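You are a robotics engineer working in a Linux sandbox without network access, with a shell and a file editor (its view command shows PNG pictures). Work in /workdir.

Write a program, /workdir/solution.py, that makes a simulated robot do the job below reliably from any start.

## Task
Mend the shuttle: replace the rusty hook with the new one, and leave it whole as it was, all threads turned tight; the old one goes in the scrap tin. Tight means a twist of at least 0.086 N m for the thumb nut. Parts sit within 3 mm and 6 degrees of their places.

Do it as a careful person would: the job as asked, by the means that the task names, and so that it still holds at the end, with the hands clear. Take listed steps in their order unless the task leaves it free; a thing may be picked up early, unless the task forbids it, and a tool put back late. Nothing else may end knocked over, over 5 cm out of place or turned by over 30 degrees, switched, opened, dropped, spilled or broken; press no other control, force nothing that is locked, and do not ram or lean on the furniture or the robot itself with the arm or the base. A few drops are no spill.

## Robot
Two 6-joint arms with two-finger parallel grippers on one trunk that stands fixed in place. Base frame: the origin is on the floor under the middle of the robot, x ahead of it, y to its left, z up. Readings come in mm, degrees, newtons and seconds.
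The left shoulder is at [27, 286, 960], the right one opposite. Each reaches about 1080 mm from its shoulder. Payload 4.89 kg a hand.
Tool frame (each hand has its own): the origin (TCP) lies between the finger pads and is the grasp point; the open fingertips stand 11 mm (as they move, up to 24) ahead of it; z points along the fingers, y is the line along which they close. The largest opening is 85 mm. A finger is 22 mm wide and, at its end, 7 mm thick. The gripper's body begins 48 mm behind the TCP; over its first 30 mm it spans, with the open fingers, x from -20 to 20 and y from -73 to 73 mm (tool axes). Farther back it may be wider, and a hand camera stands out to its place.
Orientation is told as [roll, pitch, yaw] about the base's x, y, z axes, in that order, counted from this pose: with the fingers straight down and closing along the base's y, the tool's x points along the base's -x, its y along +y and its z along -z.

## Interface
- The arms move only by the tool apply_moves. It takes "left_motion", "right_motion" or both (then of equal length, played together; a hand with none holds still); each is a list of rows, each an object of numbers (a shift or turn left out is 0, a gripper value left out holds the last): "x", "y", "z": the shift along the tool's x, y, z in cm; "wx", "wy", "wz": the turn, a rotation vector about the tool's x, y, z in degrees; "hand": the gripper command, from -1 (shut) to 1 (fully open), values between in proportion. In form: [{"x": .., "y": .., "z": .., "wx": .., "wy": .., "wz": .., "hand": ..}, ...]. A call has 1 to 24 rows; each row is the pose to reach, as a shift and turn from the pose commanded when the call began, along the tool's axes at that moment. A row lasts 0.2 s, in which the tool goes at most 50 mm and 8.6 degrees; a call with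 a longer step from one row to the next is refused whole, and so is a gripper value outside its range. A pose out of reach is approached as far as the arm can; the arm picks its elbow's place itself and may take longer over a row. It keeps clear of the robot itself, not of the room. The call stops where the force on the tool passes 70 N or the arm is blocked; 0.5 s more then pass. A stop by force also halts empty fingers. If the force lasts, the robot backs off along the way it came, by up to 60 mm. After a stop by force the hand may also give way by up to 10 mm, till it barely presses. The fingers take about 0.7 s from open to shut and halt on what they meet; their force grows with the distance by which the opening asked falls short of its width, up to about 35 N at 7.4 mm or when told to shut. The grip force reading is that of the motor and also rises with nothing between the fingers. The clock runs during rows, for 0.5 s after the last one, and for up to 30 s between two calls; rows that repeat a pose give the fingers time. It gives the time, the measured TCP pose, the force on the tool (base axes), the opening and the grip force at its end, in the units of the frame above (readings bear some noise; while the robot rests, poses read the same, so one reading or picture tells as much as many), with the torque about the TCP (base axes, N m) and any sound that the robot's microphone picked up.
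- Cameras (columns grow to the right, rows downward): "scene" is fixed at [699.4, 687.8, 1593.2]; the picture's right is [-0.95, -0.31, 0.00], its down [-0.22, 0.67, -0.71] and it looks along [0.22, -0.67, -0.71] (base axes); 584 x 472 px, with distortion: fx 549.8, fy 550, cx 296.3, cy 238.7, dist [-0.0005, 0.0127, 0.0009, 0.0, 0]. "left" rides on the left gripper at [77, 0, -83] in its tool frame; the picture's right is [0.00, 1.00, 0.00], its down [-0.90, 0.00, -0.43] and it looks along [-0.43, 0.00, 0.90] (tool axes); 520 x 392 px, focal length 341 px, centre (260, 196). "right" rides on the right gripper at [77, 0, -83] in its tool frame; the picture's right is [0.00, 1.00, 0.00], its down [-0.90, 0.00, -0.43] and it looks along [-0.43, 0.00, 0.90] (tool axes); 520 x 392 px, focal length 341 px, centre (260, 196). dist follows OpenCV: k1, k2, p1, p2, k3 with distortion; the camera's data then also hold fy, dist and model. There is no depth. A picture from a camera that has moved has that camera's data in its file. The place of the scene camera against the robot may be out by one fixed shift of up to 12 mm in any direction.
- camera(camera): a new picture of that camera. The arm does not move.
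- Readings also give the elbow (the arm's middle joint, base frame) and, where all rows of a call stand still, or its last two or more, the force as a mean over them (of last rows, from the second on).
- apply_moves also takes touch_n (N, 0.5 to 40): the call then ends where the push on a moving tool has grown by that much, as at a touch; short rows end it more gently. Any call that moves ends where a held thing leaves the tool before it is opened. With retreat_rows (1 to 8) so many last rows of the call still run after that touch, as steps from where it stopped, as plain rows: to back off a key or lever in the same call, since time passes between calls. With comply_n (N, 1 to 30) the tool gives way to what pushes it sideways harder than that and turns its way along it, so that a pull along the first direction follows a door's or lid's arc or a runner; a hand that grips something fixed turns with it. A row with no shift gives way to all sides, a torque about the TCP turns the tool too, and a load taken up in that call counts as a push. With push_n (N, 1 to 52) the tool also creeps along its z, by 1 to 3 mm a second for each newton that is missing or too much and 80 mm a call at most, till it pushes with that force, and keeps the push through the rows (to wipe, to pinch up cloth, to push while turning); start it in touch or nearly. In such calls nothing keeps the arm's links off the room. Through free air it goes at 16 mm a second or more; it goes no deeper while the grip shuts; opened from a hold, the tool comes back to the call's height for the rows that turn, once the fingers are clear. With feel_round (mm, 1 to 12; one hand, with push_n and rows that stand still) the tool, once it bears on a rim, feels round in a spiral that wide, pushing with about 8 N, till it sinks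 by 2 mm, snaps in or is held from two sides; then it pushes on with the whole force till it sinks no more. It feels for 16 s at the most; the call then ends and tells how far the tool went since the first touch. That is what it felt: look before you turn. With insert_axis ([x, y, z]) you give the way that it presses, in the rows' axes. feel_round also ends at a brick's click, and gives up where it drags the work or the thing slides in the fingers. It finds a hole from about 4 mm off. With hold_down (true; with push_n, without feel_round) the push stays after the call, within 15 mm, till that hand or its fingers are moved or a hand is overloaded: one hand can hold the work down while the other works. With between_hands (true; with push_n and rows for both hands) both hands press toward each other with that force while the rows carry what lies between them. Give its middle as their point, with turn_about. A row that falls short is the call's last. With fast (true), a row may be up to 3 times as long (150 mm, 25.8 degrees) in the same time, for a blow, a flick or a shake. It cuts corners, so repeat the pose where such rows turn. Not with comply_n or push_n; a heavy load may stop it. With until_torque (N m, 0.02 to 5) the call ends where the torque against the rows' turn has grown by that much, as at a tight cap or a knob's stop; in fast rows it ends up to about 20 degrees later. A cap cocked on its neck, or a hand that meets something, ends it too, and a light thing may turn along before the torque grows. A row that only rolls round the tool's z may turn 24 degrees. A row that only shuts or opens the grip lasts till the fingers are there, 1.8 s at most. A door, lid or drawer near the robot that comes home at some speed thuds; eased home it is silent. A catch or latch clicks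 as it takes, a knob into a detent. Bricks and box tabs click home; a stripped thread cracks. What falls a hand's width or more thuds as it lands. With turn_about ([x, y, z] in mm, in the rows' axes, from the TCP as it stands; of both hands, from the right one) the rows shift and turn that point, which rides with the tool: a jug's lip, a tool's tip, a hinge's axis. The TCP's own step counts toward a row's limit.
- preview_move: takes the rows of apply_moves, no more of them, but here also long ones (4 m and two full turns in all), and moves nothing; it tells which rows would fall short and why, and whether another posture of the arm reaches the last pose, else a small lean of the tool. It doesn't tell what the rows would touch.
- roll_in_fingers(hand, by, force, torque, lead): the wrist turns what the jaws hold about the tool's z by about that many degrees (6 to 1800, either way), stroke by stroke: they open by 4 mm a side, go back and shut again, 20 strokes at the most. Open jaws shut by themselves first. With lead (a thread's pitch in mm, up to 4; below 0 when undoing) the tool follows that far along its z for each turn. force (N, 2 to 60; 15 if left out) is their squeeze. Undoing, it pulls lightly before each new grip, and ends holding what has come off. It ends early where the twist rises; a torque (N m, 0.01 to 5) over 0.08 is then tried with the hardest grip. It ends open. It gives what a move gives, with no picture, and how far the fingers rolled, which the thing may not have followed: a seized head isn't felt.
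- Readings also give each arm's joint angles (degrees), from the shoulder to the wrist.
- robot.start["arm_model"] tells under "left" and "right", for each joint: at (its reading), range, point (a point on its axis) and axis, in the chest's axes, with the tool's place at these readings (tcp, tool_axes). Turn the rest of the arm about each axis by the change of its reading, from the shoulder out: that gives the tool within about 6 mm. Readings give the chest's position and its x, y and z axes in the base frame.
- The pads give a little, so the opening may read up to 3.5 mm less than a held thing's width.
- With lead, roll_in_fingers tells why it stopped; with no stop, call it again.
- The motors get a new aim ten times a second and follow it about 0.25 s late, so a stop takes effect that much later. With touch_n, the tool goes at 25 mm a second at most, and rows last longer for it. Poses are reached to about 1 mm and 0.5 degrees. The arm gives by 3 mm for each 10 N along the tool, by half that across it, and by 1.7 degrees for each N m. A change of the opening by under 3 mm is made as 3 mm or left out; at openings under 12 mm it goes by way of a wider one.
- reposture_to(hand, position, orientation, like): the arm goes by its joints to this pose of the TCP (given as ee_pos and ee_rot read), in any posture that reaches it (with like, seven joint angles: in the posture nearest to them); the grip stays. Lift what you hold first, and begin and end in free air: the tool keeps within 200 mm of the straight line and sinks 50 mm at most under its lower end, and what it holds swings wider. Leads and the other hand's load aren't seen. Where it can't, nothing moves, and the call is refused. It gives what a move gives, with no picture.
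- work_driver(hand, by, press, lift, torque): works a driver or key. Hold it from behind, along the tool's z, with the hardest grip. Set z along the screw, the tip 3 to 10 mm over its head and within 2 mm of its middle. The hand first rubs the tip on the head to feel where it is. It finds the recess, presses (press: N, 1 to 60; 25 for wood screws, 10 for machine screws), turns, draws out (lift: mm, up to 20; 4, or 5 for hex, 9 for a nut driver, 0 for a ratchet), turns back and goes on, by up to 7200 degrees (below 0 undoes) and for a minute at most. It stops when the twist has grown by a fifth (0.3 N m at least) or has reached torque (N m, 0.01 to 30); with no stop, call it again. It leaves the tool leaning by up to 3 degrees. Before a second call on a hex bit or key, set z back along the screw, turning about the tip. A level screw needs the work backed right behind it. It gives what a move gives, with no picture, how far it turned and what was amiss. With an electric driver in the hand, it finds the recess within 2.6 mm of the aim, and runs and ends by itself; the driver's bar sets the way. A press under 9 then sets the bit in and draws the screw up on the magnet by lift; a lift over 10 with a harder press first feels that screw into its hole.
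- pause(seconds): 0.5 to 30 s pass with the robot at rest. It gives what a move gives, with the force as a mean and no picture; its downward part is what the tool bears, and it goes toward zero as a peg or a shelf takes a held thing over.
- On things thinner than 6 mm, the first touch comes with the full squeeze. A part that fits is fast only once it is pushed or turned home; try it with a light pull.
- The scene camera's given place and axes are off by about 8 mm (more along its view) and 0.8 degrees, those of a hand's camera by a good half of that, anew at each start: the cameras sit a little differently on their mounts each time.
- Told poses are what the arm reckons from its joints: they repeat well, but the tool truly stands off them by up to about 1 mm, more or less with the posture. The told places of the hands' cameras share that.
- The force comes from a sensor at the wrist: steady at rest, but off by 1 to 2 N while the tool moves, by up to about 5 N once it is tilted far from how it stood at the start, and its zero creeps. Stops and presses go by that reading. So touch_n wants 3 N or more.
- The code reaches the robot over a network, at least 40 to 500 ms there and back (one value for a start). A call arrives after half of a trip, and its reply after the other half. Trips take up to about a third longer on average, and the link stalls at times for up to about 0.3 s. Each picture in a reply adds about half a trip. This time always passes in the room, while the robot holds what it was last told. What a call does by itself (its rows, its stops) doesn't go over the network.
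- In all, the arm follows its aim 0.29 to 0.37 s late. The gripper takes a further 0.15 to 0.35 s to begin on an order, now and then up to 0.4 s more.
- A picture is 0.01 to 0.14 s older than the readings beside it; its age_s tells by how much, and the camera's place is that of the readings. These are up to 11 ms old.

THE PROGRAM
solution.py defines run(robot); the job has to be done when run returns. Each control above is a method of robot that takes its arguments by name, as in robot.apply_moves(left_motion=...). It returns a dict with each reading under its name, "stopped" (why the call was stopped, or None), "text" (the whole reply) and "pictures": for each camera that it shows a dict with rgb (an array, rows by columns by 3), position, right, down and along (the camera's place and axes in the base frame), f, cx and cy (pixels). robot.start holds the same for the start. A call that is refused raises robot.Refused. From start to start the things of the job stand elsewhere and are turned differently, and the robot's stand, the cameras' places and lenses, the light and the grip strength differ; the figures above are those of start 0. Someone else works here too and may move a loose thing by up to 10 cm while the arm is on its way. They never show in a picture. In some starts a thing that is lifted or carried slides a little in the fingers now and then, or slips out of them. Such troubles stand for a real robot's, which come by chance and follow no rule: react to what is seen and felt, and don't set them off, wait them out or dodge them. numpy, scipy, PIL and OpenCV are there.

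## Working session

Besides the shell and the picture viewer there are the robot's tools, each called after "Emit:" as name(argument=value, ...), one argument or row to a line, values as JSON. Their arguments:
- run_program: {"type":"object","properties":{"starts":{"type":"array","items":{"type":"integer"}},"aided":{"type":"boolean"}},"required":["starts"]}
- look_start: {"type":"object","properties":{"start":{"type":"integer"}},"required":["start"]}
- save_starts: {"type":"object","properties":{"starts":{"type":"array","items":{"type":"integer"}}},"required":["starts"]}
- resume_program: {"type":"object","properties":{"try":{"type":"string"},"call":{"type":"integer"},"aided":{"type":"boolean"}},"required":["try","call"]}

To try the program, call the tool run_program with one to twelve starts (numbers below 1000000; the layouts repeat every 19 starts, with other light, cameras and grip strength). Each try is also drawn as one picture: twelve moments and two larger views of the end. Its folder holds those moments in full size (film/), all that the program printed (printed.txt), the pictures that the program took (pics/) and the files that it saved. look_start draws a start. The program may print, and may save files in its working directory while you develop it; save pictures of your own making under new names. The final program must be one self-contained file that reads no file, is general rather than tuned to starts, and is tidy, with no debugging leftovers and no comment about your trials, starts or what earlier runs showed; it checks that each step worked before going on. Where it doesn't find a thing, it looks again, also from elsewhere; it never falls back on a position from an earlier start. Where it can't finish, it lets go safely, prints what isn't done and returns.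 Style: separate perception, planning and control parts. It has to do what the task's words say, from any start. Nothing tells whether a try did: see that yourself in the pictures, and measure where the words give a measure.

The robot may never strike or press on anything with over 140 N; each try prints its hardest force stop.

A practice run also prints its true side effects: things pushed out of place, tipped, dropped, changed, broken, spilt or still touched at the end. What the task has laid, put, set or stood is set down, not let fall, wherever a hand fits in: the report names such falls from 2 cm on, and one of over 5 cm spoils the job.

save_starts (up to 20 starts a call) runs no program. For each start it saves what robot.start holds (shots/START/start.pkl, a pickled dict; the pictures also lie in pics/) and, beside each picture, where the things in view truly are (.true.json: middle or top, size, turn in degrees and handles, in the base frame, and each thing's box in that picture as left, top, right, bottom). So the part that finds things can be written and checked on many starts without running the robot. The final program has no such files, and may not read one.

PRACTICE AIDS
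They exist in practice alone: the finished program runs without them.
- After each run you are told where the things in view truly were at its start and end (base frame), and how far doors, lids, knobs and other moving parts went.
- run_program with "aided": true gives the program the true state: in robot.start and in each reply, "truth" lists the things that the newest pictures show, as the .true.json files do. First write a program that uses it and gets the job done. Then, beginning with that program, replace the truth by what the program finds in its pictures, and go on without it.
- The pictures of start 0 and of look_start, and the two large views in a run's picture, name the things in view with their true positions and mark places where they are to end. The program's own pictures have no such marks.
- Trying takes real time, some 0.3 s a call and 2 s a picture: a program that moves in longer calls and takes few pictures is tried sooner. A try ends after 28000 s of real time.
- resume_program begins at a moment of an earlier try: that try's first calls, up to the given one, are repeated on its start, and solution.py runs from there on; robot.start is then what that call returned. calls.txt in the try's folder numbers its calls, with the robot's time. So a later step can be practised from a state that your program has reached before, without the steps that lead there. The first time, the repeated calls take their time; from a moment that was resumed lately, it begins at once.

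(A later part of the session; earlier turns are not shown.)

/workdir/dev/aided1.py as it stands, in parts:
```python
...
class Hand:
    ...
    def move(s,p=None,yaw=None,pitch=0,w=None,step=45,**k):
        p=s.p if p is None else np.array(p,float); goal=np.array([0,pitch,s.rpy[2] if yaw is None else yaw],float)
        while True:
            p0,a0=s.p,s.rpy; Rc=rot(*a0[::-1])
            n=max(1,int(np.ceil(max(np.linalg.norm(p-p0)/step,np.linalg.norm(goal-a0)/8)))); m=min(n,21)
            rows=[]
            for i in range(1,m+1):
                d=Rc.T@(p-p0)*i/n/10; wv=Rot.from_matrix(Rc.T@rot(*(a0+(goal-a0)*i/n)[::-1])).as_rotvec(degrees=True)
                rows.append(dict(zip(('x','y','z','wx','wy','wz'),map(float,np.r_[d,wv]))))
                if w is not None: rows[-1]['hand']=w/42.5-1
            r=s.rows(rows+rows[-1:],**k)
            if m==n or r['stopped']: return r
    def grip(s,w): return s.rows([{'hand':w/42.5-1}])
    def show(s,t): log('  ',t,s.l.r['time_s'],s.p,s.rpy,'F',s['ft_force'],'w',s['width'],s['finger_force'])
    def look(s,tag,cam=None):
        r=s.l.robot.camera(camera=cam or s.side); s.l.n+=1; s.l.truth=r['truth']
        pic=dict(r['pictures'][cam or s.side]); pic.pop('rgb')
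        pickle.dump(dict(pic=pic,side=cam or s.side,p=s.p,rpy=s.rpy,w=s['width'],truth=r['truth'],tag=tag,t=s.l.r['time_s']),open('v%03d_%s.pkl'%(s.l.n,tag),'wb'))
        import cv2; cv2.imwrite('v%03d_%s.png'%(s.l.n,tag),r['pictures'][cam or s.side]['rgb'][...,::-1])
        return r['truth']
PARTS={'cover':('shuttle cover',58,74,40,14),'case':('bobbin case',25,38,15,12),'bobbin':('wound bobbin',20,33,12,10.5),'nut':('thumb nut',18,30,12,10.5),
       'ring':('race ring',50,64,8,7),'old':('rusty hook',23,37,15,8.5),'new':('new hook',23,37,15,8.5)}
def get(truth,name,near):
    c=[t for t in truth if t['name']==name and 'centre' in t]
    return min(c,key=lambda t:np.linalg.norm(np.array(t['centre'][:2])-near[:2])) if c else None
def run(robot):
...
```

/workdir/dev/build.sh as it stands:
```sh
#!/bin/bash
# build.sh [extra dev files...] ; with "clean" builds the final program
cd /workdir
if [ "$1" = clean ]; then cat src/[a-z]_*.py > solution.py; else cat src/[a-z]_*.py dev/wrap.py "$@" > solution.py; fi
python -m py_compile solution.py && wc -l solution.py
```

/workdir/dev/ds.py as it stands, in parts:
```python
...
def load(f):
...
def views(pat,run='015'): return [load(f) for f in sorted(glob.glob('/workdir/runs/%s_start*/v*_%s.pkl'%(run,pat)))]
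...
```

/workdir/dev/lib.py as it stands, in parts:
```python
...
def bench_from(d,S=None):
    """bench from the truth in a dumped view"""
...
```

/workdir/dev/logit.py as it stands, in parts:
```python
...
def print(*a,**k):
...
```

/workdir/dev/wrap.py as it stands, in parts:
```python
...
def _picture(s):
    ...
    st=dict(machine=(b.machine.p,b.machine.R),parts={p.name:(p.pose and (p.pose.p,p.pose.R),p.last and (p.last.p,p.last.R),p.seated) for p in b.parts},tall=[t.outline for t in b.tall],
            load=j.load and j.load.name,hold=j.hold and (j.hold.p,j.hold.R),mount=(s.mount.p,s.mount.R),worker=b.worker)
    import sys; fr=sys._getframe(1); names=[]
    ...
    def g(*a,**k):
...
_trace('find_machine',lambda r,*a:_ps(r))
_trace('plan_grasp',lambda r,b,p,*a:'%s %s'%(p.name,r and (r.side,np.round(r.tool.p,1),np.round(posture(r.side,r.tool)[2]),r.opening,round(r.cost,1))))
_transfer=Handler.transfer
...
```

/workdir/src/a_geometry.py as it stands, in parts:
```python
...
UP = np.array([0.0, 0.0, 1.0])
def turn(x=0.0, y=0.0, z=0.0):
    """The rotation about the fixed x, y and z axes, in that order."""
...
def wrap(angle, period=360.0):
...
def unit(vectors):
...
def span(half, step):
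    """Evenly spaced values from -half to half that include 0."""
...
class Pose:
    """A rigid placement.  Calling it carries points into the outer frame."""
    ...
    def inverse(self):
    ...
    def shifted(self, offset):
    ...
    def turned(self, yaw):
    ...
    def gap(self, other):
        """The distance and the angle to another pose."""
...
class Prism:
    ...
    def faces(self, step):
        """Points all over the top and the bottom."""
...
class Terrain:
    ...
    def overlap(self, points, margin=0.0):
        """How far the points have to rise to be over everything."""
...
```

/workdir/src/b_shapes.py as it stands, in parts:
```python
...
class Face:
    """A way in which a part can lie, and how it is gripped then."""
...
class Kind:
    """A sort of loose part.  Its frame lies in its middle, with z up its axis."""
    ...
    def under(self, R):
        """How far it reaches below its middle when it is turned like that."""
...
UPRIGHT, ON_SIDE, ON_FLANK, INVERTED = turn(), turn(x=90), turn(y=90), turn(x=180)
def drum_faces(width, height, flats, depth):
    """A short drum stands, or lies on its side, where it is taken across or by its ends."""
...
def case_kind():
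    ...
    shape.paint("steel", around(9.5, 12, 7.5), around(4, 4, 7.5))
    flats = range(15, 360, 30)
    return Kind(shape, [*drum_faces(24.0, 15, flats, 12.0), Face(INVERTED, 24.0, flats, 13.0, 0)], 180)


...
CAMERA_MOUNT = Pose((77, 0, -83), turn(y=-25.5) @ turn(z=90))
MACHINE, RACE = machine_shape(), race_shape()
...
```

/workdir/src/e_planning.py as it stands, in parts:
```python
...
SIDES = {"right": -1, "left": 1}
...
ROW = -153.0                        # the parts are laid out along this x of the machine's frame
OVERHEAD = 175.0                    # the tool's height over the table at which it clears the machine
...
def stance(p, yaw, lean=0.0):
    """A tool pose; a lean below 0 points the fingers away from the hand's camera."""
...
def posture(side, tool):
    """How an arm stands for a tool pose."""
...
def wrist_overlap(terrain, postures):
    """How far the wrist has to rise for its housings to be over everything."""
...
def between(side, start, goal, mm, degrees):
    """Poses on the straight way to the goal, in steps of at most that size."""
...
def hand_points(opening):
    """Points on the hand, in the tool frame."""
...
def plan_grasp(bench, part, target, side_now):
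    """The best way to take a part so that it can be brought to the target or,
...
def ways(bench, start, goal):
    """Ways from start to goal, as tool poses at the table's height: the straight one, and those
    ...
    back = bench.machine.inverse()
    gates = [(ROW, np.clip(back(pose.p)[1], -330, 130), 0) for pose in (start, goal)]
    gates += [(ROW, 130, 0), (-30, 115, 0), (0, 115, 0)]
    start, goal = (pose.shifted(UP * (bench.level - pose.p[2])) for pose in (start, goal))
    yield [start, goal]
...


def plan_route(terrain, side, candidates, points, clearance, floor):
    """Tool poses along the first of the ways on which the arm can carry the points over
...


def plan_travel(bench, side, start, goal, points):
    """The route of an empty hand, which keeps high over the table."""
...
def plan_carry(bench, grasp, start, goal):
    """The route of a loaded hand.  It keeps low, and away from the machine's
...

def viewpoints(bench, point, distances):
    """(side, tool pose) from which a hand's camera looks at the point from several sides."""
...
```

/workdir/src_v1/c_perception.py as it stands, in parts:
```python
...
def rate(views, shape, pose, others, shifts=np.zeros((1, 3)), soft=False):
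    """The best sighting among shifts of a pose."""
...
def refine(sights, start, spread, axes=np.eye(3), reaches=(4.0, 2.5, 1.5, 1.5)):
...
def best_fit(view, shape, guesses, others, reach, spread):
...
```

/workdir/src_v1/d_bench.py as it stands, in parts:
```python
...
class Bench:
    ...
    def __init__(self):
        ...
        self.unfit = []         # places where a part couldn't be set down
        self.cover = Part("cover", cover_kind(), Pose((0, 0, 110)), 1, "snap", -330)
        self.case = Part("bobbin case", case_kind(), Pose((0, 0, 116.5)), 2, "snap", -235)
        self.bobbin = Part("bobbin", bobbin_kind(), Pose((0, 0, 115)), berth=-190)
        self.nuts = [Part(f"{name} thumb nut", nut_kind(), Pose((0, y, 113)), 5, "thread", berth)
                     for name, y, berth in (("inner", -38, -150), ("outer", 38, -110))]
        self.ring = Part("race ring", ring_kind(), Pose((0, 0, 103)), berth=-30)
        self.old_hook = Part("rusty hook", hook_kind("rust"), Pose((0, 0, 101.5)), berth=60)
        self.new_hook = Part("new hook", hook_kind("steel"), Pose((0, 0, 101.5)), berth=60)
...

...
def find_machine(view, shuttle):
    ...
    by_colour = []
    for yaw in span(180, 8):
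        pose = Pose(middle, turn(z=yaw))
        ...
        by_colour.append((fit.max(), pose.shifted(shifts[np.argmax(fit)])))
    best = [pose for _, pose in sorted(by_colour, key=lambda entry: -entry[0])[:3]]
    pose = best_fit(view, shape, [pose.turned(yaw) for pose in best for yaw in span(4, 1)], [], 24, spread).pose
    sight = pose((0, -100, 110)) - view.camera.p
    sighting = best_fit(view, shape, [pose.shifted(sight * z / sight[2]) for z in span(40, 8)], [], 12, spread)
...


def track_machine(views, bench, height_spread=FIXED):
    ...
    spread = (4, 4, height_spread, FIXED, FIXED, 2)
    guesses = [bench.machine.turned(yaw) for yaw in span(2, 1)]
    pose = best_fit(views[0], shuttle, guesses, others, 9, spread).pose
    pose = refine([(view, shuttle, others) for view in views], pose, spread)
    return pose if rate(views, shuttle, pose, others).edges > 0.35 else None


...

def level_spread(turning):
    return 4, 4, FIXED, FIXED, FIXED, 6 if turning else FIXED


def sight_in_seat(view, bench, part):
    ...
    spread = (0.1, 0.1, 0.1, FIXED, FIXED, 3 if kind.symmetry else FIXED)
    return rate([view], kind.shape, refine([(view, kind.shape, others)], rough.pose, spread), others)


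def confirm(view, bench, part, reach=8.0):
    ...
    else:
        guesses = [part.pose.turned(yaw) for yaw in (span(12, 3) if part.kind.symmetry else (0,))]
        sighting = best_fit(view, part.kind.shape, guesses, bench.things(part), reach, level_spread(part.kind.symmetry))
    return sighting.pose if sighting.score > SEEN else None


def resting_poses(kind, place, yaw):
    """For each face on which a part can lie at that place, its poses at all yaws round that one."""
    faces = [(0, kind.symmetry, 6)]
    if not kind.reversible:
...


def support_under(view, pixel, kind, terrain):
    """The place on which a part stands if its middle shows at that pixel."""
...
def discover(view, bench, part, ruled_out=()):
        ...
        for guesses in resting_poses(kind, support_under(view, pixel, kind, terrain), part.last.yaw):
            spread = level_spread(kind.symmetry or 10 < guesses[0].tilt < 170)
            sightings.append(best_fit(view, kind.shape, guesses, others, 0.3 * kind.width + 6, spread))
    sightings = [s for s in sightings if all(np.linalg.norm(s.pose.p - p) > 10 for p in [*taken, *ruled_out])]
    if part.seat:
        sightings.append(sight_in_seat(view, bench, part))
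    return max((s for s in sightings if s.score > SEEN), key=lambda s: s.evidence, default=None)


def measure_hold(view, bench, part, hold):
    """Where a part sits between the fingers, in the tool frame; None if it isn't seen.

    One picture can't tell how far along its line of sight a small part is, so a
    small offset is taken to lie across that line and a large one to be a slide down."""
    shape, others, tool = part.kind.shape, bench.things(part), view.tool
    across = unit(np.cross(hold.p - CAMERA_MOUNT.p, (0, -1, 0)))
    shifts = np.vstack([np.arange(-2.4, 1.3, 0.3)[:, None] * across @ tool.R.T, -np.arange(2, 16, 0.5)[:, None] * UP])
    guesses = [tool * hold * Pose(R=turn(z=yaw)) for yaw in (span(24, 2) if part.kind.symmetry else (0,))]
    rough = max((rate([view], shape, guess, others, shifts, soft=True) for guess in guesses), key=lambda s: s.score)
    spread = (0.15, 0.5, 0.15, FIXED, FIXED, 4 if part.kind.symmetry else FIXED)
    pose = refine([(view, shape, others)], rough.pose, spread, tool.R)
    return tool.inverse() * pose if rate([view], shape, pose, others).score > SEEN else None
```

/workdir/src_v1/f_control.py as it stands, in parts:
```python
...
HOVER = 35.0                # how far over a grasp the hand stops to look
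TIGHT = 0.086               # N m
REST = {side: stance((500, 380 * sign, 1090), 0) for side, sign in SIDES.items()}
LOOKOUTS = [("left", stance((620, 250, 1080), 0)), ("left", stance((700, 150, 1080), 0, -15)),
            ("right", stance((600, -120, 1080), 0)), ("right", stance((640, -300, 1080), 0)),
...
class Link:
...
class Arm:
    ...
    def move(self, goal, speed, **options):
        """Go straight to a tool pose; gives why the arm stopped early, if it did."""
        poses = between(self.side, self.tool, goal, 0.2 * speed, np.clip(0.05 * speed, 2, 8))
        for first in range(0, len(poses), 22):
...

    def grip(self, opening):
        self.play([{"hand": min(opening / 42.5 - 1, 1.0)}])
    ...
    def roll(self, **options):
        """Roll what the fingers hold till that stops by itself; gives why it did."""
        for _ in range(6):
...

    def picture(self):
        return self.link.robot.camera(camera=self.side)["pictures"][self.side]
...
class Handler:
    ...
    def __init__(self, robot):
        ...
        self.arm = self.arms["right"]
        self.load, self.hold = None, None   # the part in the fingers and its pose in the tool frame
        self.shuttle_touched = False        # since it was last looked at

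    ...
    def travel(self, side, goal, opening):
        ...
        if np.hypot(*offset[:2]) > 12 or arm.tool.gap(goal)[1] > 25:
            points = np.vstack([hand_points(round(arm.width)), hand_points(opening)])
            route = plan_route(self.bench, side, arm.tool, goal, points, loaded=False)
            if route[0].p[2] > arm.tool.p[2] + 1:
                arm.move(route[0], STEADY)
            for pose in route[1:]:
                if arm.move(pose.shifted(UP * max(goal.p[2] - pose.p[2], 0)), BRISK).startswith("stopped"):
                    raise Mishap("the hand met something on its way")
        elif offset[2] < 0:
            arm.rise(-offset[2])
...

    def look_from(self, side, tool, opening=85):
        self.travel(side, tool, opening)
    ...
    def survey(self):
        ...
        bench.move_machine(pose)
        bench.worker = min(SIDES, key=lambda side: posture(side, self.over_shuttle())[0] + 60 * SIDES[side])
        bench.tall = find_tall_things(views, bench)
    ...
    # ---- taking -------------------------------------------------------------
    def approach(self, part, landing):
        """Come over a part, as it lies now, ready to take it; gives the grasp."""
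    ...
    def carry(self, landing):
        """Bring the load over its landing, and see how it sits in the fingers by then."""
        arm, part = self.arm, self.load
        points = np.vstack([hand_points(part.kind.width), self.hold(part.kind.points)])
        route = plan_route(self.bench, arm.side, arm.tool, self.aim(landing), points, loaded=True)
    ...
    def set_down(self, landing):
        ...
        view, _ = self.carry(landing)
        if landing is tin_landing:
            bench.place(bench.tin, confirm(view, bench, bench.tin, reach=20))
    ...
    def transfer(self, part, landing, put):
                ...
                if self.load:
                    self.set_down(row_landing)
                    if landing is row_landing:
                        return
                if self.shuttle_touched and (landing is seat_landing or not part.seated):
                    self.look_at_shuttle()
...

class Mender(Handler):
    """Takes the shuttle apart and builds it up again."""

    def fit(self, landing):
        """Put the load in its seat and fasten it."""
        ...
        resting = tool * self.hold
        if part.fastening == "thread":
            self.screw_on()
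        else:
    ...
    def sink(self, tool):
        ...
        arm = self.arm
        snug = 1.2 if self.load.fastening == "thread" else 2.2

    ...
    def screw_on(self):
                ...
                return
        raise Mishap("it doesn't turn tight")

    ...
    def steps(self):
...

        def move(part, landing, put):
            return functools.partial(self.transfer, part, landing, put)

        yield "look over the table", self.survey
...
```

```bash
cd /workdir; python - <<'E'
p='src/b_shapes.py'; s=open(p).read()
s=s.replace('''    flats = range(15, 360, 30)
    return Kind(shape, [*drum_faces(24.0, 15, flats, 12.0), Face(INVERTED, 24.0, flats, 13.0, 0)], 180)
''','''    return Kind(shape, [*drum_faces(24.0, 15, range(15, 360, 30), 12.0), Face(INVERTED, 24.0, (90, 270), 13.0, 0)], 180)
''')
open(p,'w').write(s)

p='src/d_bench.py'; s=open(p).read()
def rep(a,b):
    global s
    assert s.count(a)==1,a
    s=s.replace(a,b)
rep('1, "snap", -330)','1, "snap", -210)'); rep('2, "snap", -235)','2, "snap", 170)'); rep('berth=-190)','berth=125)')
rep('(("inner", -38, -150), ("outer", 38, -110))','(("inner", -38, 85), ("outer", 38, 45))')
rep('berth=-30)','berth=-90)'); s=s.replace('berth=60)','berth=-5)')
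rep('''    best = [pose for _, pose in sorted(by_colour, key=lambda entry: -entry[0])[:3]]
    pose = best_fit(view, shape, [pose.turned(yaw) for pose in best for yaw in span(4, 1)], [], 24, spread).pose
''','''    best = [pose for half in (by_colour[:23], by_colour[23:]) for _, pose in sorted(half, key=lambda e: -e[0])[:3]]
    pose = best_fit(view, shape, [pose.turned(yaw) for pose in best for yaw in span(4, 1)], [], 24, spread).pose
''')
rep('for yaw in span(180, 8):','for yaw in np.arange(-88, 272, 8):')
rep('''    guesses = [bench.machine.turned(yaw) for yaw in span(2, 1)]
    pose = best_fit(views[0], shuttle, guesses, others, 9, spread).pose
    pose = refine([(view, shuttle, others) for view in views], pose, spread)
    return pose if rate(views, shuttle, pose, others).edges > 0.35 else None
''','''    for reach, twist in ((9, 2), (30, 8)):
        guesses = [bench.machine.turned(yaw) for yaw in span(twist, 1)]
        pose = best_fit(views[0], shuttle, guesses, others, reach, spread).pose
        pose = refine([(view, shuttle, [(MACHINE, pose)]) for view in views], pose, spread)
        if rate(views, shuttle, pose, [(MACHINE, pose)]).edges > 0.35:
            return pose
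    return None
''')
rep('''    return rate([view], kind.shape, refine([(view, kind.shape, others)], rough.pose, spread), others)
''','''    sighting = rate([view], kind.shape, refine([(view, kind.shape, others)], rough.pose, spread), others)
    return replace(sighting, shown=2 * sighting.shown)      # a seat hides much of what sits in it
''')
rep('''def level_spread(turning):
    return 4, 4, FIXED, FIXED, FIXED, 6 if turning else FIXED
''','''def shows_yaw(kind, pose):
    return bool(kind.symmetry) or 10 < pose.tilt < 170


def level_spread(kind, pose):
    return 4, 4, FIXED, FIXED, FIXED, 6 if shows_yaw(kind, pose) else FIXED
''')
rep('''        guesses = [part.pose.turned(yaw) for yaw in (span(12, 3) if part.kind.symmetry else (0,))]
        sighting = best_fit(view, part.kind.shape, guesses, bench.things(part), reach, level_spread(part.kind.symmetry))
''','''        kind, pose = part.kind, part.pose
        guesses = [pose.turned(yaw) for yaw in sorted(span(12 * shows_yaw(kind, pose), 3), key=abs)]
        sighting = best_fit(view, kind.shape, guesses, bench.things(part), reach, level_spread(kind, pose))
''')
rep(s[s.index('    faces = [(0, kind.symmetry, 6)]'):s.index('def support_under')],'''    for R in {face.R.tobytes(): face.R for face in kind.faces}.values():
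        pose = Pose(place + UP * kind.under(R), R)
        turns = span(kind.symmetry / 2, 6) if abs(R[2, 2]) > 0.5 else span(90 if kind.reversible else 180, 10)
        yield [pose.turned(yaw + more) for more in sorted(turns, key=abs)]


''')
rep('''            spread = level_spread(kind.symmetry or 10 < guesses[0].tilt < 170)
''','''            spread = level_spread(kind, guesses[0])
''')
rep('''    if part.seat:
        sightings.append(sight_in_seat(view, bench, part))
''','''    seated = part.seat and sight_in_seat(view, bench, part)
    if seated and seated.score > SEEN:
        sightings = [seated] + [s for s in sightings if s.pose.gap(seated.pose)[0] > 8]
''')
rep(s[s.index('def measure_hold'):],'''def measure_hold(view, bench, part, hold):
    """Where a part sits between the fingers, in the tool frame; None if it isn't seen.

    One picture can't tell how far along its line of sight a small part is, so a
    small offset is taken to lie across that line and a large one to be a slide down."""
    shape, others, tool = part.kind.shape, bench.things(part), view.tool
    across = unit(np.cross(hold.p - CAMERA_MOUNT.p, (0, -1, 0)))
    slides = np.arange(2, part.kind.faces[0].depth, 0.5)
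    shifts = np.vstack([np.arange(-2.4, 1.3, 0.3)[:, None] * across @ tool.R.T, -slides[:, None] * UP])
    guesses = [tool * hold * Pose(R=turn(z=yaw)) for yaw in (span(24, 2) if part.kind.symmetry else (0,))]
    rough = max((rate([view], shape, guess, others, shifts, soft=True) for guess in guesses), key=lambda s: s.score)
    spread = (0.15, 0.5, 0.15, FIXED, FIXED, 4 if part.kind.symmetry else FIXED)
    pose = refine([(view, shape, others)], rough.pose, spread, tool.R)
    return tool.inverse() * pose if rate([view], shape, pose, others).score > SEEN else None

''')
open(p,'w').write(s)

p='src/f_control.py'; s=open(p).read()
rep(s[s.index('        poses = between(self.side, self.tool, goal, 0.2'):s.index('    def grip(self')],'''        while True:
            back, rows = self.tool.inverse(), []
            poses = between(self.side, self.tool, goal, 0.2 * speed, np.clip(0.05 * speed, 2, 8))
            for pose in poses[:22]:
                step = back * pose
                values = np.r_[step.p / 10, Rotation.from_matrix(step.R).as_rotvec(degrees=True)]
                rows.append(dict(zip(("x", "y", "z", "wx", "wy", "wz"), values.tolist())))
            stopped = self.play(rows + rows[-1:], **options)
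            if stopped or np.greater(self.tool.gap(pose), (8, 5)).any():
                return stopped or "it fell short"
            if len(poses) <= 22:
                return ""

    def rise(self, height, speed=STEADY / 2, **options):
        """Go straight up; tells whether that worked.  After a push the
        arm's aim lies deeper than the tool, so it may take more than one go."""
        goal = self.tool.shifted(UP * height)
        for _ in range(3):
            if self.tool.p[2] > goal.p[2] - 1 or self.move(goal, speed, **options).startswith("stopped"):
                break
        return self.tool.p[2] > goal.p[2] - 3

''')
rep(s[s.index('        """Roll what the fingers hold'):s.index('    def picture(self)')],'''        """Roll what the fingers hold till that stops by itself; gives why it did, and how far it went."""
        stopped, angle = "", 0.0
        for _ in range(6):
            stopped = self.link.call("roll_in_fingers", hand=self.side, force=20, **options)
            angle += sum(map(float, re.findall(r"fingers rolled: (-?[\\d.]+)", self.link.reply["text"])))
            if stopped:
                break
        return stopped, angle

''')
rep('''        self.load, self.hold = None, None   # the part in the fingers and its pose in the tool frame
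''','''        self.held = None                    # the grasp of the part in the fingers
''')
rep(s[s.index('            points = np.vstack([hand_points(round(arm.width))'):s.index('        elif offset[2] < 0:')],'''            points = np.vstack([hand_points(round(arm.width)), hand_points(opening)])
            stops = [goal] if plan_travel(self.bench, side, arm.tool, goal, points) else [REST[side], goal]
            for stop in stops:
                self.cross_over(stop, points)
''')
rep('''    def look_from(self''','''    def cross_over(self, goal, points):
        arm = self.arm
        route = plan_travel(self.bench, arm.side, arm.tool, goal, points)
        if not route:
            raise Mishap("the hand has no way to go")
        arm.rise(route[0].p[2] - arm.tool.p[2], STEADY)
        for pose in route[1:]:
            pose = pose.shifted(UP * max(goal.p[2] - pose.p[2], 0))
            if np.greater(arm.tool.gap(pose), 1.5).any() and arm.move(pose, BRISK).startswith("stopped"):
                raise Mishap("the hand met something on its way")

    def look_from(self''')
rep('posture(side, self.over_shuttle())[0]','posture(side, self.over_shuttle()).stretch')
rep(s[s.index('    def approach(self'):s.index('class Mender')],'''    def approach(self, part, target):
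        """Come over a part, as it lies now, ready to take it; gives the grasp."""
        bench, looked = self.bench, False
        for _ in range(8):
            for thing in bench.parts:
                if not thing.pose:
                    self.search(thing)
                    looked = False
            grasp = plan_grasp(bench, part, target, self.arm.side)
            if not grasp:
                raise Failure(f"no hand can get at the {part.name}")
            hover = grasp.tool.shifted(UP * HOVER)
            if looked and grasp.side == self.arm.side and np.less(self.arm.tool.gap(hover), (10, 15)).all():
                self.travel(grasp.side, hover, grasp.opening)
                return grasp
            view, looked = self.look_from(grasp.side, hover, grasp.opening), True
            if part.seated:
                machine = track_machine([view], bench)
                if machine:
                    bench.move_machine(machine)
                else:
                    view, = self.look_at_shuttle()
            bench.place(part, confirm(view, bench, part))
        raise Mishap("it doesn't stay where it was seen")

    def take(self, grasp):
        arm, part = self.arm, grasp.part
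        self.shuttle_touched |= part.seated
        arm.move(grasp.tool, 0.8 * GENTLE, touch_n=5)
        if arm.tool.gap(grasp.tool)[0] > 3:
            self.bench.place(part, None)
            raise Mishap("the fingers met something")
        place = (arm.tool.inverse() * grasp.tool)(grasp.hold.p)
        if part.seated and part.fastening == "thread":
            if "come off" not in arm.roll(by=-1800, lead=-0.8)[0]:
                raise Mishap("it hasn't come off its thread")
        else:
            arm.grip(0)
        self.held = replace(grasp, hold=Pose(place * (1, 0, 1), grasp.hold.R))
        self.bench.place(part, None)
        self.check_grip()

    def check_grip(self):
        self.held.part.last = self.arm.tool * self.held.hold
        if not -2.5 < self.arm.width - self.held.width < 3.5:
            self.held, self.shuttle_touched = None, True
            self.link.call("pause", seconds=1.5)
            raise Mishap("it isn't between the fingers")

    # ---- the loaded hand ----------------------------------------------------
    def aim(self, target):
        landing = target(self.bench, self.held)
        if not landing:
            raise Mishap("it can't be put down from this hold")
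        return landing

    def carry(self, target):
        """Bring the load over its landing, and see how it sits in the fingers by then."""
        arm, held = self.arm, self.held
        route = plan_carry(self.bench, held, arm.tool, self.aim(target).tool)
        if not route:
            raise Mishap("it can't be brought there")
        self.lift(route[0].p[2])
        for pose in route[1:]:
            if np.greater(arm.tool.gap(pose), 1.5).any():
                stopped = arm.move(pose, STEADY)
                self.check_grip()
                if stopped:
                    raise Mishap("the hand met something on its way")
        view = arm.look()
        hold = measure_hold(view, self.bench, held.part, held.hold)
        held.hold = hold or held.hold
        return view, hold is not None

    def lift(self, z):
        """Draw the load straight up; if it catches, give way to the side."""
        arm, pull = self.arm, 40 if self.held.part.fastening == "snap" else 15
        for options in ({"touch_n": pull}, {"touch_n": 30, "comply_n": 3}):
            risen = arm.rise(z - arm.tool.p[2], 0.8 * GENTLE, **options)
            self.check_grip()
            if risen:
                return
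        raise Mishap("it is stuck")

    def let_go(self, pose):
        self.arm.grip(self.held.width + 12)
        self.bench.place(self.held.part, pose)
        self.held = None

    def set_down(self, target):
        """Stand the load in the row or in the tin."""
        arm, bench, part = self.arm, self.bench, self.held.part
        view, _ = self.carry(target)
        if target is in_tin:
            bench.place(bench.tin, confirm(view, bench, bench.tin, reach=20))
            if not bench.tin.pose:
                raise Mishap("the tin isn't where it was")
        landing = self.aim(target)
        if np.hypot(*(landing.tool.p - arm.tool.p)[:2]) > 4 or arm.tool.gap(landing.tool)[1] > 8:
            self.carry(target)
            landing = self.aim(target)
        z = landing.tool.p[2]
        touched = arm.move(landing.tool.shifted(-6 * UP), FEELING, touch_n=4)
        self.check_grip()
        if arm.tool.p[2] > z + 3:
            arm.push(8, insert_axis=(-arm.tool.R[2]).tolist())
        if not touched or arm.tool.p[2] > z + 6:
            bench.unfit.append(landing.pose.p)
            raise Mishap("the place isn't free")
        self.let_go(landing.pose)
        arm.rise(HOVER)
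        bench.place(part, confirm(arm.look(), bench, part, reach=12))
        if not part.pose:
            raise Mishap("it doesn't stand where it was put")

    def transfer(self, part, target, put):
        """Take a part and put it in its next place, mending whatever goes wrong on the way.
        Where no one hold serves for both, the part is stood in the row and taken anew."""
        for _ in range(10):
            try:
                if self.held:
                    self.set_down(in_row)
                    if target is in_row:
                        return
                if self.shuttle_touched and (target is in_seat or not part.seated):
                    self.look_at_shuttle()
                self.take(self.approach(part, target))
                landing = target(self.bench, self.held)
                if landing and plan_carry(self.bench, self.held, self.arm.tool, landing.tool):
                    return put(target)
            except Mishap as mishap:
                print(f"{part.name}: {mishap}")
                if not self.held and self.arm.width > 5:
                    self.arm.grip(self.arm.width + 8)
        raise Failure(f"the {part.name} couldn't be put in its place")


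''')
rep(s[s.index('    def fit(self'):s.index('        if part.fastening == "thread":\n            self.screw_on()')],'''    def fit(self, target):
        """Put the load in its seat and fasten it."""
        arm, bench, part = self.arm, self.bench, self.held.part
        for _ in range(2):
            if not self.carry(target)[1]:
                raise Mishap("it sits askew in the fingers")
            landing = self.aim(target)
            entry = bench.terrain().overlap(landing.pose(part.kind.points), 2.0)
            arm.move(landing.tool.shifted(UP * (entry + 2.5)), GENTLE, touch_n=5)
            self.check_grip()
            self.shuttle_touched, self.link.heard = True, ""
            if self.sink(landing.tool):
                break
        else:
            raise Mishap("it doesn't go into its seat")
        resting = landing.pose
''')
rep('self.load.fastening == "thread" else 2.2','self.held.part.fastening == "thread" else 2.2')
rep(s[s.index('        arm, part = self.arm, self.load\n        start, part.last'):s.index('        raise Mishap("it doesn\'t turn tight")')],'''        self.held, rolled = None, 0.0
        for _ in range(3):
            stopped, angle = self.arm.roll(by=1800, lead=0.8, torque=0.12)
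            rolled += angle
            if "twist" not in stopped:
                break
            if self.turn_tight() > 1.6 * TIGHT and rolled > RUN_DOWN:
                return
''')
rep('''TIGHT = 0.086               # N m
''','''TIGHT = 0.086               # N m
RUN_DOWN = 1400.0           # the least turn that brings a nut down its stud
''')
rep('''        def move(part, landing, put):
            return functools.partial(self.transfer, part, landing, put)
''','''        def move(part, target, put):
            return functools.partial(self.transfer, part, target, put)
''')
s=s.replace('row_landing','in_row').replace('tin_landing','in_tin').replace('seat_landing','in_seat').replace('self.load','self.held')
open(p,'w').write(s)

p='dev/wrap.py'; s=open(p).read()
rep('load=j.load and j.load.name,hold=j.hold and (j.hold.p,j.hold.R)','load=j.held and j.held.part.name,hold=j.held and (j.held.hold.p,j.held.hold.R)')
rep("np.round(posture(r.side,r.tool)[2]),r.opening,round(r.cost,1))","np.round(posture(r.side,r.tool).angles),r.opening)")
open(p,'w').write(s)
E
cat > dev/t_plan.py <<'E'
exec(open('/workdir/dev/lib.py').read())
import json,time
def layout(n):
    T=json.load(open('/workdir/shots/%d/pics/000_scene.true.json'%n))['things']
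    for c in ('left','right'):
        T+= [t for t in json.load(open('/workdir/shots/%d/pics/000_%s.true.json'%(n,c)))['things'] if t['name'] not in [u['name'] for u in T]]
    c=[t for t in T if 'cover' in t['name']]; b=bench_from(dict(truth=[t for t in T if 'cover' not in t['name']]),np.array(c[0]['centre'])-[0,0,110] if c else None)
    for p in (*b.keepers,b.old_hook): b.place(p,b.machine*p.seat)
    b.worker=min(SIDES,key=lambda s:posture(s,stance(b.machine((0,0,162)),b.machine.yaw+90)).stretch+60*SIDES[s])
    return b
def transfer(b,p,l,st,quiet=False):
    for k in range(4):
        t=time.process_time(); g=plan_grasp(b,p,l,st['side']); t1=time.process_time()-t
        if not g:
            if not quiet: print('   NO GRASP',p.name)
            return None
        if g.side!=st['side']: st['at']=REST[g.side]
        side=st['side']=g.side
        t=time.process_time(); r0=plan_travel(b,side,st['at'],g.tool.shifted(UP*35),hand_points(g.opening)) or plan_travel(b,side,REST[side],g.tool.shifted(UP*35),hand_points(g.opening)); t2=time.process_time()-t
        t=time.process_time(); b.place(p,None); L=l(b,g); ll=l if L and plan_carry(b,g,g.tool,L.tool) else in_row
        L=ll(b,g); r=plan_carry(b,g,g.tool,L.tool); t3=time.process_time()-t
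        b.place(p,L.pose if ll is not in_seat else b.machine*p.seat); st['at']=L.tool.shifted(UP*35)
        if not quiet: print('  %-16s %-5s %s rpy %s w%.0f -> %s %s rpy %s c%.0f | z %s, z %s | %.1f %.1f %.1f'%(p.name,side,(g.tool.p-b.machine.p).round(),posture(side,g.tool).angles.round(),g.width,ll.__name__[3:],(L.tool.p-b.machine.p).round(),posture(side,L.tool).angles.round(),L.cost,r0 and [round(q.p[2]-740) for q in r0[::2]],[round(q.p[2]-740) for q in r[::2]],t1,t2,t3))
        if ll is l: return k+1
    if not quiet: print('   NO END',p.name)
if __name__=='__main__':
  for n in map(int,sys.argv[1:]):
    b=layout(n); print('layout',n,b.machine.p,b.worker,'hook',b.new_hook.pose and b.new_hook.pose.p,'tin',b.tin.pose and b.tin.pose.p)
    st=dict(side='right',at=REST['right'])
    for p,l in [(p,in_row) for p in b.keepers]+[(b.old_hook,in_tin)]+[(p,in_seat) for p in (b.new_hook,*reversed(b.keepers))]: transfer(b,p,l,st)
E
export OMP_NUM_THREADS=1; dev/build.sh; time python dev/t_plan.py 0 1
```

```text
1673 solution.py
layout 0 [845. -50. 740.] right hook [948.  235.  747.5] tin [802.  89. 751.]
  cover            right [  0.   0. 119.] rpy [ 0. -0. 90.] w58 -> row [-153. -210.   29.] rpy [ 0. -0. 90.] c0 | z [166], z [177, 57] | 0.4 0.1 0.6
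  bobbin case      right [  0.   0. 136.] rpy [ 0. -0. 75.] w24 -> row [-153.  170.   27.] rpy [ 0. -0. 75.] c0 | z [168], z [158, 59] | 0.1 0.1 0.2
  bobbin           right [  0.   0. 134.] rpy [ 0. -0. 68.] w19 -> row [-153.  120.   25.] rpy [ 0. -0. 82.] c0 | z [168], z [155, 57] | 0.1 0.0 0.1
  inner thumb nut  right [  0. -38. 132.] rpy [ 0. -0. 68.] w17 -> row [-153.   80.   24.] rpy [ 0. -0. 82.] c0 | z [168], z [154, 104] | 0.1 0.0 0.2
  outer thumb nut  right [  0.  38. 132.] rpy [ 0. -0. 68.] w17 -> row [-153.   40.   24.] rpy [ 0. -0. 82.] c0 | z [168], z [151, 144] | 0.1 0.0 0.1
  race ring        right [  0.   0. 121.] rpy [ 0. -0. 79.] w49 -> row [-153.  -90.   22.] rpy [ 0. -0. 79.] c0 | z [163], z [152, 142, 50] | 0.1 0.0 0.2
  rusty hook       right [  0.   0. 124.] rpy [ 0. -0. 90.] w23 -> tin [-52. 135.  34.] rpy [ 0. -0. 90.] c0 | z [168], z [160] | 0.1 0.0 0.1
  new hook         left  [101. 283.  31.] rpy [ 0. -8. 53.] w23 -> row [-188.  -13.   31.] rpy [ 0. -8. 87.] c0 | z [169], z [131] | 0.7 0.0 0.6
  new hook         right [-188.  -10.   30.] rpy [ 0. -0. 87.] w23 -> seat [  0.   0. 124.] rpy [ 0. -0. 90.] c0 | z [168], z [150, 160] | 0.1 0.0 0.2
  race ring        right [-153.  -90.   22.] rpy [ 0. -0. 79.] w49 -> seat [  0.   0. 121.] rpy [ 0. -0. 79.] c0 | z [163], z [50, 142, 152] | 0.1 0.0 0.3
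  outer thumb nut  right [-153.   40.   24.] rpy [ 0. -0. 82.] w17 -> seat [  0.  38. 137.] rpy [ 0. -0. 90.] c0 | z [168], z [144, 151] | 0.1 0.0 0.1
  inner thumb nut  right [-153.   80.   24.] rpy [ 0. -0. 83.] w17 -> seat [  0. -38. 137.] rpy [ 0. -0. 90.] c0 | z [168], z [104, 154] | 0.1 0.0 0.2
  bobbin           right [-153.  120.   25.] rpy [ 0. -0. 82.] w19 -> seat [  0.   0. 134.] rpy [ 0. -0. 90.] c0 | z [168], z [57, 155] | 0.1 0.0 0.1
  bobbin case      right [-153.  170.   27.] rpy [ 0. -0. 75.] w24 -> seat [  0.   0. 138.] rpy [ 0. -0. 75.] c0 | z [168], z [59, 158] | 0.1 0.1 0.2
  cover            right [-153. -210.   29.] rpy [ 0. -0. 90.] w58 -> seat [  0.   0. 120.] rpy [ 0. -0. 90.] c0 | z [161], z [57, 177] | 0.6 0.0 1.2
layout 1 [695. -50. 740.] right hook [730.   64.  747.5] tin [646. 283. 751.]
  cover            right [  0.   0. 119.] rpy [ 0. -0. 90.] w58 -> row [-153. -210.   29.] rpy [ 0. -0. 90.] c0 | z [166], z [177, 163, 57] | 0.2 0.1 0.3
  bobbin case      right [  0.   0. 136.] rpy [ 0. -0. 75.] w24 -> row [-153.  170.   27.] rpy [ 0. -0. 75.] c0 | z [168], z [158, 55] | 0.1 0.1 0.1
  bobbin           right [  0.   0. 134.] rpy [ 0. -0. 68.] w19 -> row [-153.  120.   25.] rpy [ 0. -0. 82.] c0 | z [168], z [155, 53] | 0.1 0.1 0.1
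  inner thumb nut  right [  0. -38. 132.] rpy [ 0. -0. 68.] w17 -> row [-153.   80.   24.] rpy [ 0. -0. 82.] c0 | z [168], z [154, 104] | 0.1 0.0 0.2
  outer thumb nut  right [  0.  38. 132.] rpy [ 0. -0. 68.] w17 -> row [-153.   40.   24.] rpy [ 0. -0. 82.] c0 | z [168], z [151, 144] | 0.1 0.0 0.2
  race ring        right [  0.   0. 121.] rpy [ 0. -0. 79.] w49 -> row [-153.  -90.   22.] rpy [ 0. -0. 79.] c0 | z [163], z [152, 142, 50] | 0.1 0.0 0.2
  rusty hook       right [  0.   0. 124.] rpy [ 0. -0. 90.] w23 -> tin [-49. 329.  37.] rpy [  0. -10.  90.] c5 | z [168], z [160] | 0.3 0.0 0.3
  new hook         right [ 35. 114.  30.] rpy [  0.  -0. -67.] w23 -> seat [  0.   0. 124.] rpy [ 0. -0. 90.] c0 | z [169], z [160] | 0.2 0.0 0.1
  race ring        right [-153.  -90.   22.] rpy [ 0. -0. 79.] w49 -> seat [  0.   0. 121.] rpy [ 0. -0. 79.] c0 | z [163], z [50, 142, 152] | 0.1 0.0 0.2
  outer thumb nut  right [-153.   40.   24.] rpy [ 0. -0. 82.] w17 -> seat [ -0.  38. 137.] rpy [ 0. -0. 90.] c0 | z [168], z [144, 151] | 0.1 0.0 0.1
  inner thumb nut  right [-153.   80.   24.] rpy [ 0. -0. 82.] w17 -> seat [ -0. -38. 137.] rpy [ 0. -0. 90.] c0 | z [168], z [104, 154] | 0.1 0.0 0.1
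  bobbin           right [-153.  120.   25.] rpy [ 0. -0. 82.] w19 -> seat [ -0.   0. 134.] rpy [ 0. -0. 90.] c0 | z [168], z [53, 155] | 0.1 0.0 0.1
  bobbin case      right [-153.  170.   27.] rpy [ 0. -0. 75.] w24 -> seat [  0.   0. 138.] rpy [ 0. -0. 75.] c0 | z [168], z [55, 158] | 0.1 0.0 0.1
  cover            right [-153. -210.   29.] rpy [ 0. -0. 90.] w58 -> seat [  0.   0. 120.] rpy [ 0. -0. 90.] c0 | z [161], z [57, 163, 177] | 0.2 0.1 0.4
real	0m13.645s
user	0m13.264s
sys	0m0.214s
```

```bash
cd /workdir; python - <<'E'
p='src/e_planning.py'; s=open(p).read()
def rep(a,b):
    global s
    assert s.count(a)==1,a
    s=s.replace(a,b)
rep('''    gates = [(ROW, np.clip(back(pose.p)[1], -330, 130), 0) for pose in (start, goal)]
    gates += [(ROW, 130, 0), (-30, 115, 0), (0, 115, 0)]
''','''    gates = [(ROW, np.clip(back(pose.p)[1], -330, 115), 0) for pose in (start, goal)] + [(ROW, 115, 0), (0, 115, 0)]
''')
rep(s[s.index('def plan_route'):s.index('def viewpoints')],'''def route_along(terrain, side, way, points, clearance, floor):
    """Tool poses along a way that carry the points over everything, and no
    lower over the table than the floor; None if the arm can't reach them."""
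    route = []
    for a, b in zip(way, way[1:]):
        poses = [a, *between(side, a, b, 14, 8)]
        swept = np.vstack([pose(points) for pose in poses])
        height = max(terrain.overlap(swept, 9.0) + clearance, terrain.level + floor - swept[:, 2].min(),
                     wrist_overlap(terrain, [posture(side, pose) for pose in poses]))
        if height > OVERHEAD + 60 or not all(posture(side, pose.shifted(UP * height)).feasible for pose in poses[1:]):
            return None
        route += [a.shifted(UP * height), b.shifted(UP * height)]
    return route


def plan_travel(bench, side, start, goal, points):
    """The route of an empty hand, which keeps high over the table, or None."""
    terrain = bench.terrain()
    routes = (route_along(terrain, side, way, points, 20, 145) for way in sorted(ways(bench, start, goal), key=len))
    return next(filter(None, routes), None)


def plan_carry(bench, grasp, start, goal):
    """The route of a loaded hand, or None.  It keeps low, and away from
    the machine's gaps, out of which nothing can be picked."""
    terrain, back = bench.terrain(grasp.part), bench.machine.inverse()
    clearance = max(10, 0.8 * grasp.part.kind.faces[0].depth)

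    def cost(poses):
        path = np.vstack([np.linspace(a.p, b.p, 4 + int(a.gap(b)[0] / 3)) for a, b in zip(poses[:-1], poses[1:])
                          if abs(a.p[2] - b.p[2]) < 1e-6])
        ground = terrain.height(path)
        over = ((back(path)[:, :2] > (-75, -325)) & (back(path)[:, :2] < (215, 62))).all(1)
        fall = np.clip(path[:, 2] - ground - 70, 0, None)
        return (1 + 3 * over + 20 * (over & (ground < bench.level + 50)) + fall / 15).sum()

    best, least = None, np.inf
    for way in sorted(ways(bench, start, goal), key=cost):
        route = cost(way) < 0.9 * least and route_along(terrain, grasp.side, way, grasp.points, clearance, 28)
        if route and cost(route) < least:
            best, least = route, cost(route)
    return best


''')
open(p,'w').write(s)
E
export OMP_NUM_THREADS=1; dev/build.sh; time python dev/t_plan.py 0 1
```

```text
1678 solution.py
layout 0 [845. -50. 740.] right hook [948.  235.  747.5] tin [802.  89. 751.]
  cover            right [  0.   0. 119.] rpy [ 0. -0. 90.] w58 -> row [-153. -210.   29.] rpy [ 0. -0. 90.] c0 | z [166], z [177, 57] | 1.1 0.1 1.8
  bobbin case      right [  0.   0. 136.] rpy [ 0. -0. 75.] w24 -> row [-153.  170.   27.] rpy [ 0. -0. 75.] c0 | z [168], z [158, 55] | 0.6 0.0 1.3
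  bobbin           right [  0.   0. 134.] rpy [ 0. -0. 68.] w19 -> row [-153.  120.   25.] rpy [ 0. -0. 82.] c0 | z [168], z [155, 53] | 0.5 0.0 1.0
  inner thumb nut  right [  0. -38. 132.] rpy [ 0. -0. 68.] w17 -> row [-153.   80.   24.] rpy [ 0. -0. 82.] c0 | z [168], z [151, 52] | 0.4 0.0 0.9
  outer thumb nut  right [  0.  38. 132.] rpy [ 0. -0. 68.] w17 -> row [-153.   40.   24.] rpy [ 0. -0. 82.] c0 | z [168], z [151] | 0.5 0.0 0.9
  race ring        right [  0.   0. 121.] rpy [ 0. -0. 79.] w49 -> row [-153.  -90.   22.] rpy [ 0. -0. 79.] c0 | z [163], z [152, 50] | 0.6 0.0 1.2
  rusty hook       right [  0.   0. 124.] rpy [ 0. -0. 90.] w23 -> tin [-52. 135.  34.] rpy [ 0. -0. 90.] c0 | z [168], z [160] | 0.1 0.0 0.2
  new hook         left  [101. 283.  31.] rpy [ 0. -8. 53.] w23 -> row [-188.  -13.   31.] rpy [ 0. -8. 87.] c0 | z [169], z [63, 59, 59] | 1.0 0.0 0.8
  new hook         right [-188.  -10.   30.] rpy [ 0. -0. 87.] w23 -> seat [  0.   0. 124.] rpy [ 0. -0. 90.] c0 | z [168], z [58, 160] | 0.6 0.0 1.3
  race ring        right [-153.  -90.   22.] rpy [ 0. -0. 79.] w49 -> seat [  0.   0. 121.] rpy [ 0. -0. 79.] c0 | z [163], z [50, 152] | 0.6 0.0 1.2
  outer thumb nut  right [-153.   40.   24.] rpy [ 0. -0. 82.] w17 -> seat [  0.  38. 137.] rpy [ 0. -0. 90.] c0 | z [168], z [151] | 0.6 0.0 1.2
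  inner thumb nut  right [-153.   80.   24.] rpy [ 0. -0. 83.] w17 -> seat [  0. -38. 137.] rpy [ 0. -0. 90.] c0 | z [168], z [52, 151] | 0.6 0.0 1.0
  bobbin           right [-153.  120.   25.] rpy [ 0. -0. 82.] w19 -> seat [  0.   0. 134.] rpy [ 0. -0. 90.] c0 | z [168], z [53, 155] | 0.6 0.0 1.2
  bobbin case      right [-153.  170.   27.] rpy [ 0. -0. 75.] w24 -> seat [  0.   0. 138.] rpy [ 0. -0. 75.] c0 | z [168], z [55, 158] | 0.7 0.0 1.3
  cover            right [-153. -210.   29.] rpy [ 0. -0. 90.] w58 -> seat [  0.   0. 120.] rpy [ 0. -0. 90.] c0 | z [161], z [57, 177] | 1.1 0.0 2.1
layout 1 [695. -50. 740.] right hook [730.   64.  747.5] tin [646. 283. 751.]
  cover            right [  0.   0. 119.] rpy [ 0. -0. 90.] w58 -> row [-153. -210.   29.] rpy [ 0. -0. 90.] c0 | z [166], z [177, 57] | 1.0 0.1 2.2
  bobbin case      right [  0.   0. 136.] rpy [ 0. -0. 75.] w24 -> row [-153.  170.   27.] rpy [ 0. -0. 75.] c0 | z [168], z [158, 55] | 0.2 0.0 0.3
  bobbin           right [  0.   0. 134.] rpy [ 0. -0. 68.] w19 -> row [-153.  120.   25.] rpy [ 0. -0. 82.] c0 | z [168], z [155, 53] | 0.2 0.0 0.4
  inner thumb nut  right [  0. -38. 132.] rpy [ 0. -0. 68.] w17 -> row [-153.   80.   24.] rpy [ 0. -0. 82.] c0 | z [168], z [154, 52, 52] | 0.2 0.0 0.4
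  outer thumb nut  right [  0.  38. 132.] rpy [ 0. -0. 68.] w17 -> row [-153.   40.   24.] rpy [ 0. -0. 82.] c0 | z [168], z [151, 52, 52] | 0.4 0.0 0.8
  race ring        right [  0.   0. 121.] rpy [ 0. -0. 79.] w49 -> row [-153.  -90.   22.] rpy [ 0. -0. 79.] c0 | z [163], z [152, 50] | 0.6 0.0 1.4
  rusty hook       right [  0.   0. 124.] rpy [ 0. -0. 90.] w23 -> tin [-49. 329.  37.] rpy [  0. -10.  90.] c5 | z [168], z [160, 64] | 0.5 0.0 0.7
  new hook         right [ 35. 114.  30.] rpy [  0.  -0. -67.] w23 -> seat [  0.   0. 124.] rpy [ 0. -0. 90.] c0 | z [169], z [160] | 0.3 0.0 0.2
  race ring        right [-153.  -90.   22.] rpy [ 0. -0. 79.] w49 -> seat [  0.   0. 121.] rpy [ 0. -0. 79.] c0 | z [163], z [50, 152] | 0.6 0.0 1.1
  outer thumb nut  right [-153.   40.   24.] rpy [ 0. -0. 82.] w17 -> seat [ -0.  38. 137.] rpy [ 0. -0. 90.] c0 | z [168], z [52, 52, 151] | 0.3 0.0 0.5
  inner thumb nut  right [-153.   80.   24.] rpy [ 0. -0. 82.] w17 -> seat [ -0. -38. 137.] rpy [ 0. -0. 90.] c0 | z [168], z [52, 52, 154] | 0.2 0.0 0.3
  bobbin           right [-153.  120.   25.] rpy [ 0. -0. 82.] w19 -> seat [ -0.   0. 134.] rpy [ 0. -0. 90.] c0 | z [168], z [53, 155] | 0.2 0.0 0.2
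  bobbin case      right [-153.  170.   27.] rpy [ 0. -0. 75.] w24 -> seat [  0.   0. 138.] rpy [ 0. -0. 75.] c0 | z [168], z [55, 158] | 0.2 0.0 0.3
  cover            right [-153. -210.   29.] rpy [ 0. -0. 90.] w58 -> seat [  0.   0. 120.] rpy [ 0. -0. 90.] c0 | z [161], z [57, 177] | 0.9 0.0 1.8
real	0m45.043s
user	0m44.500s
sys	0m0.496s
```

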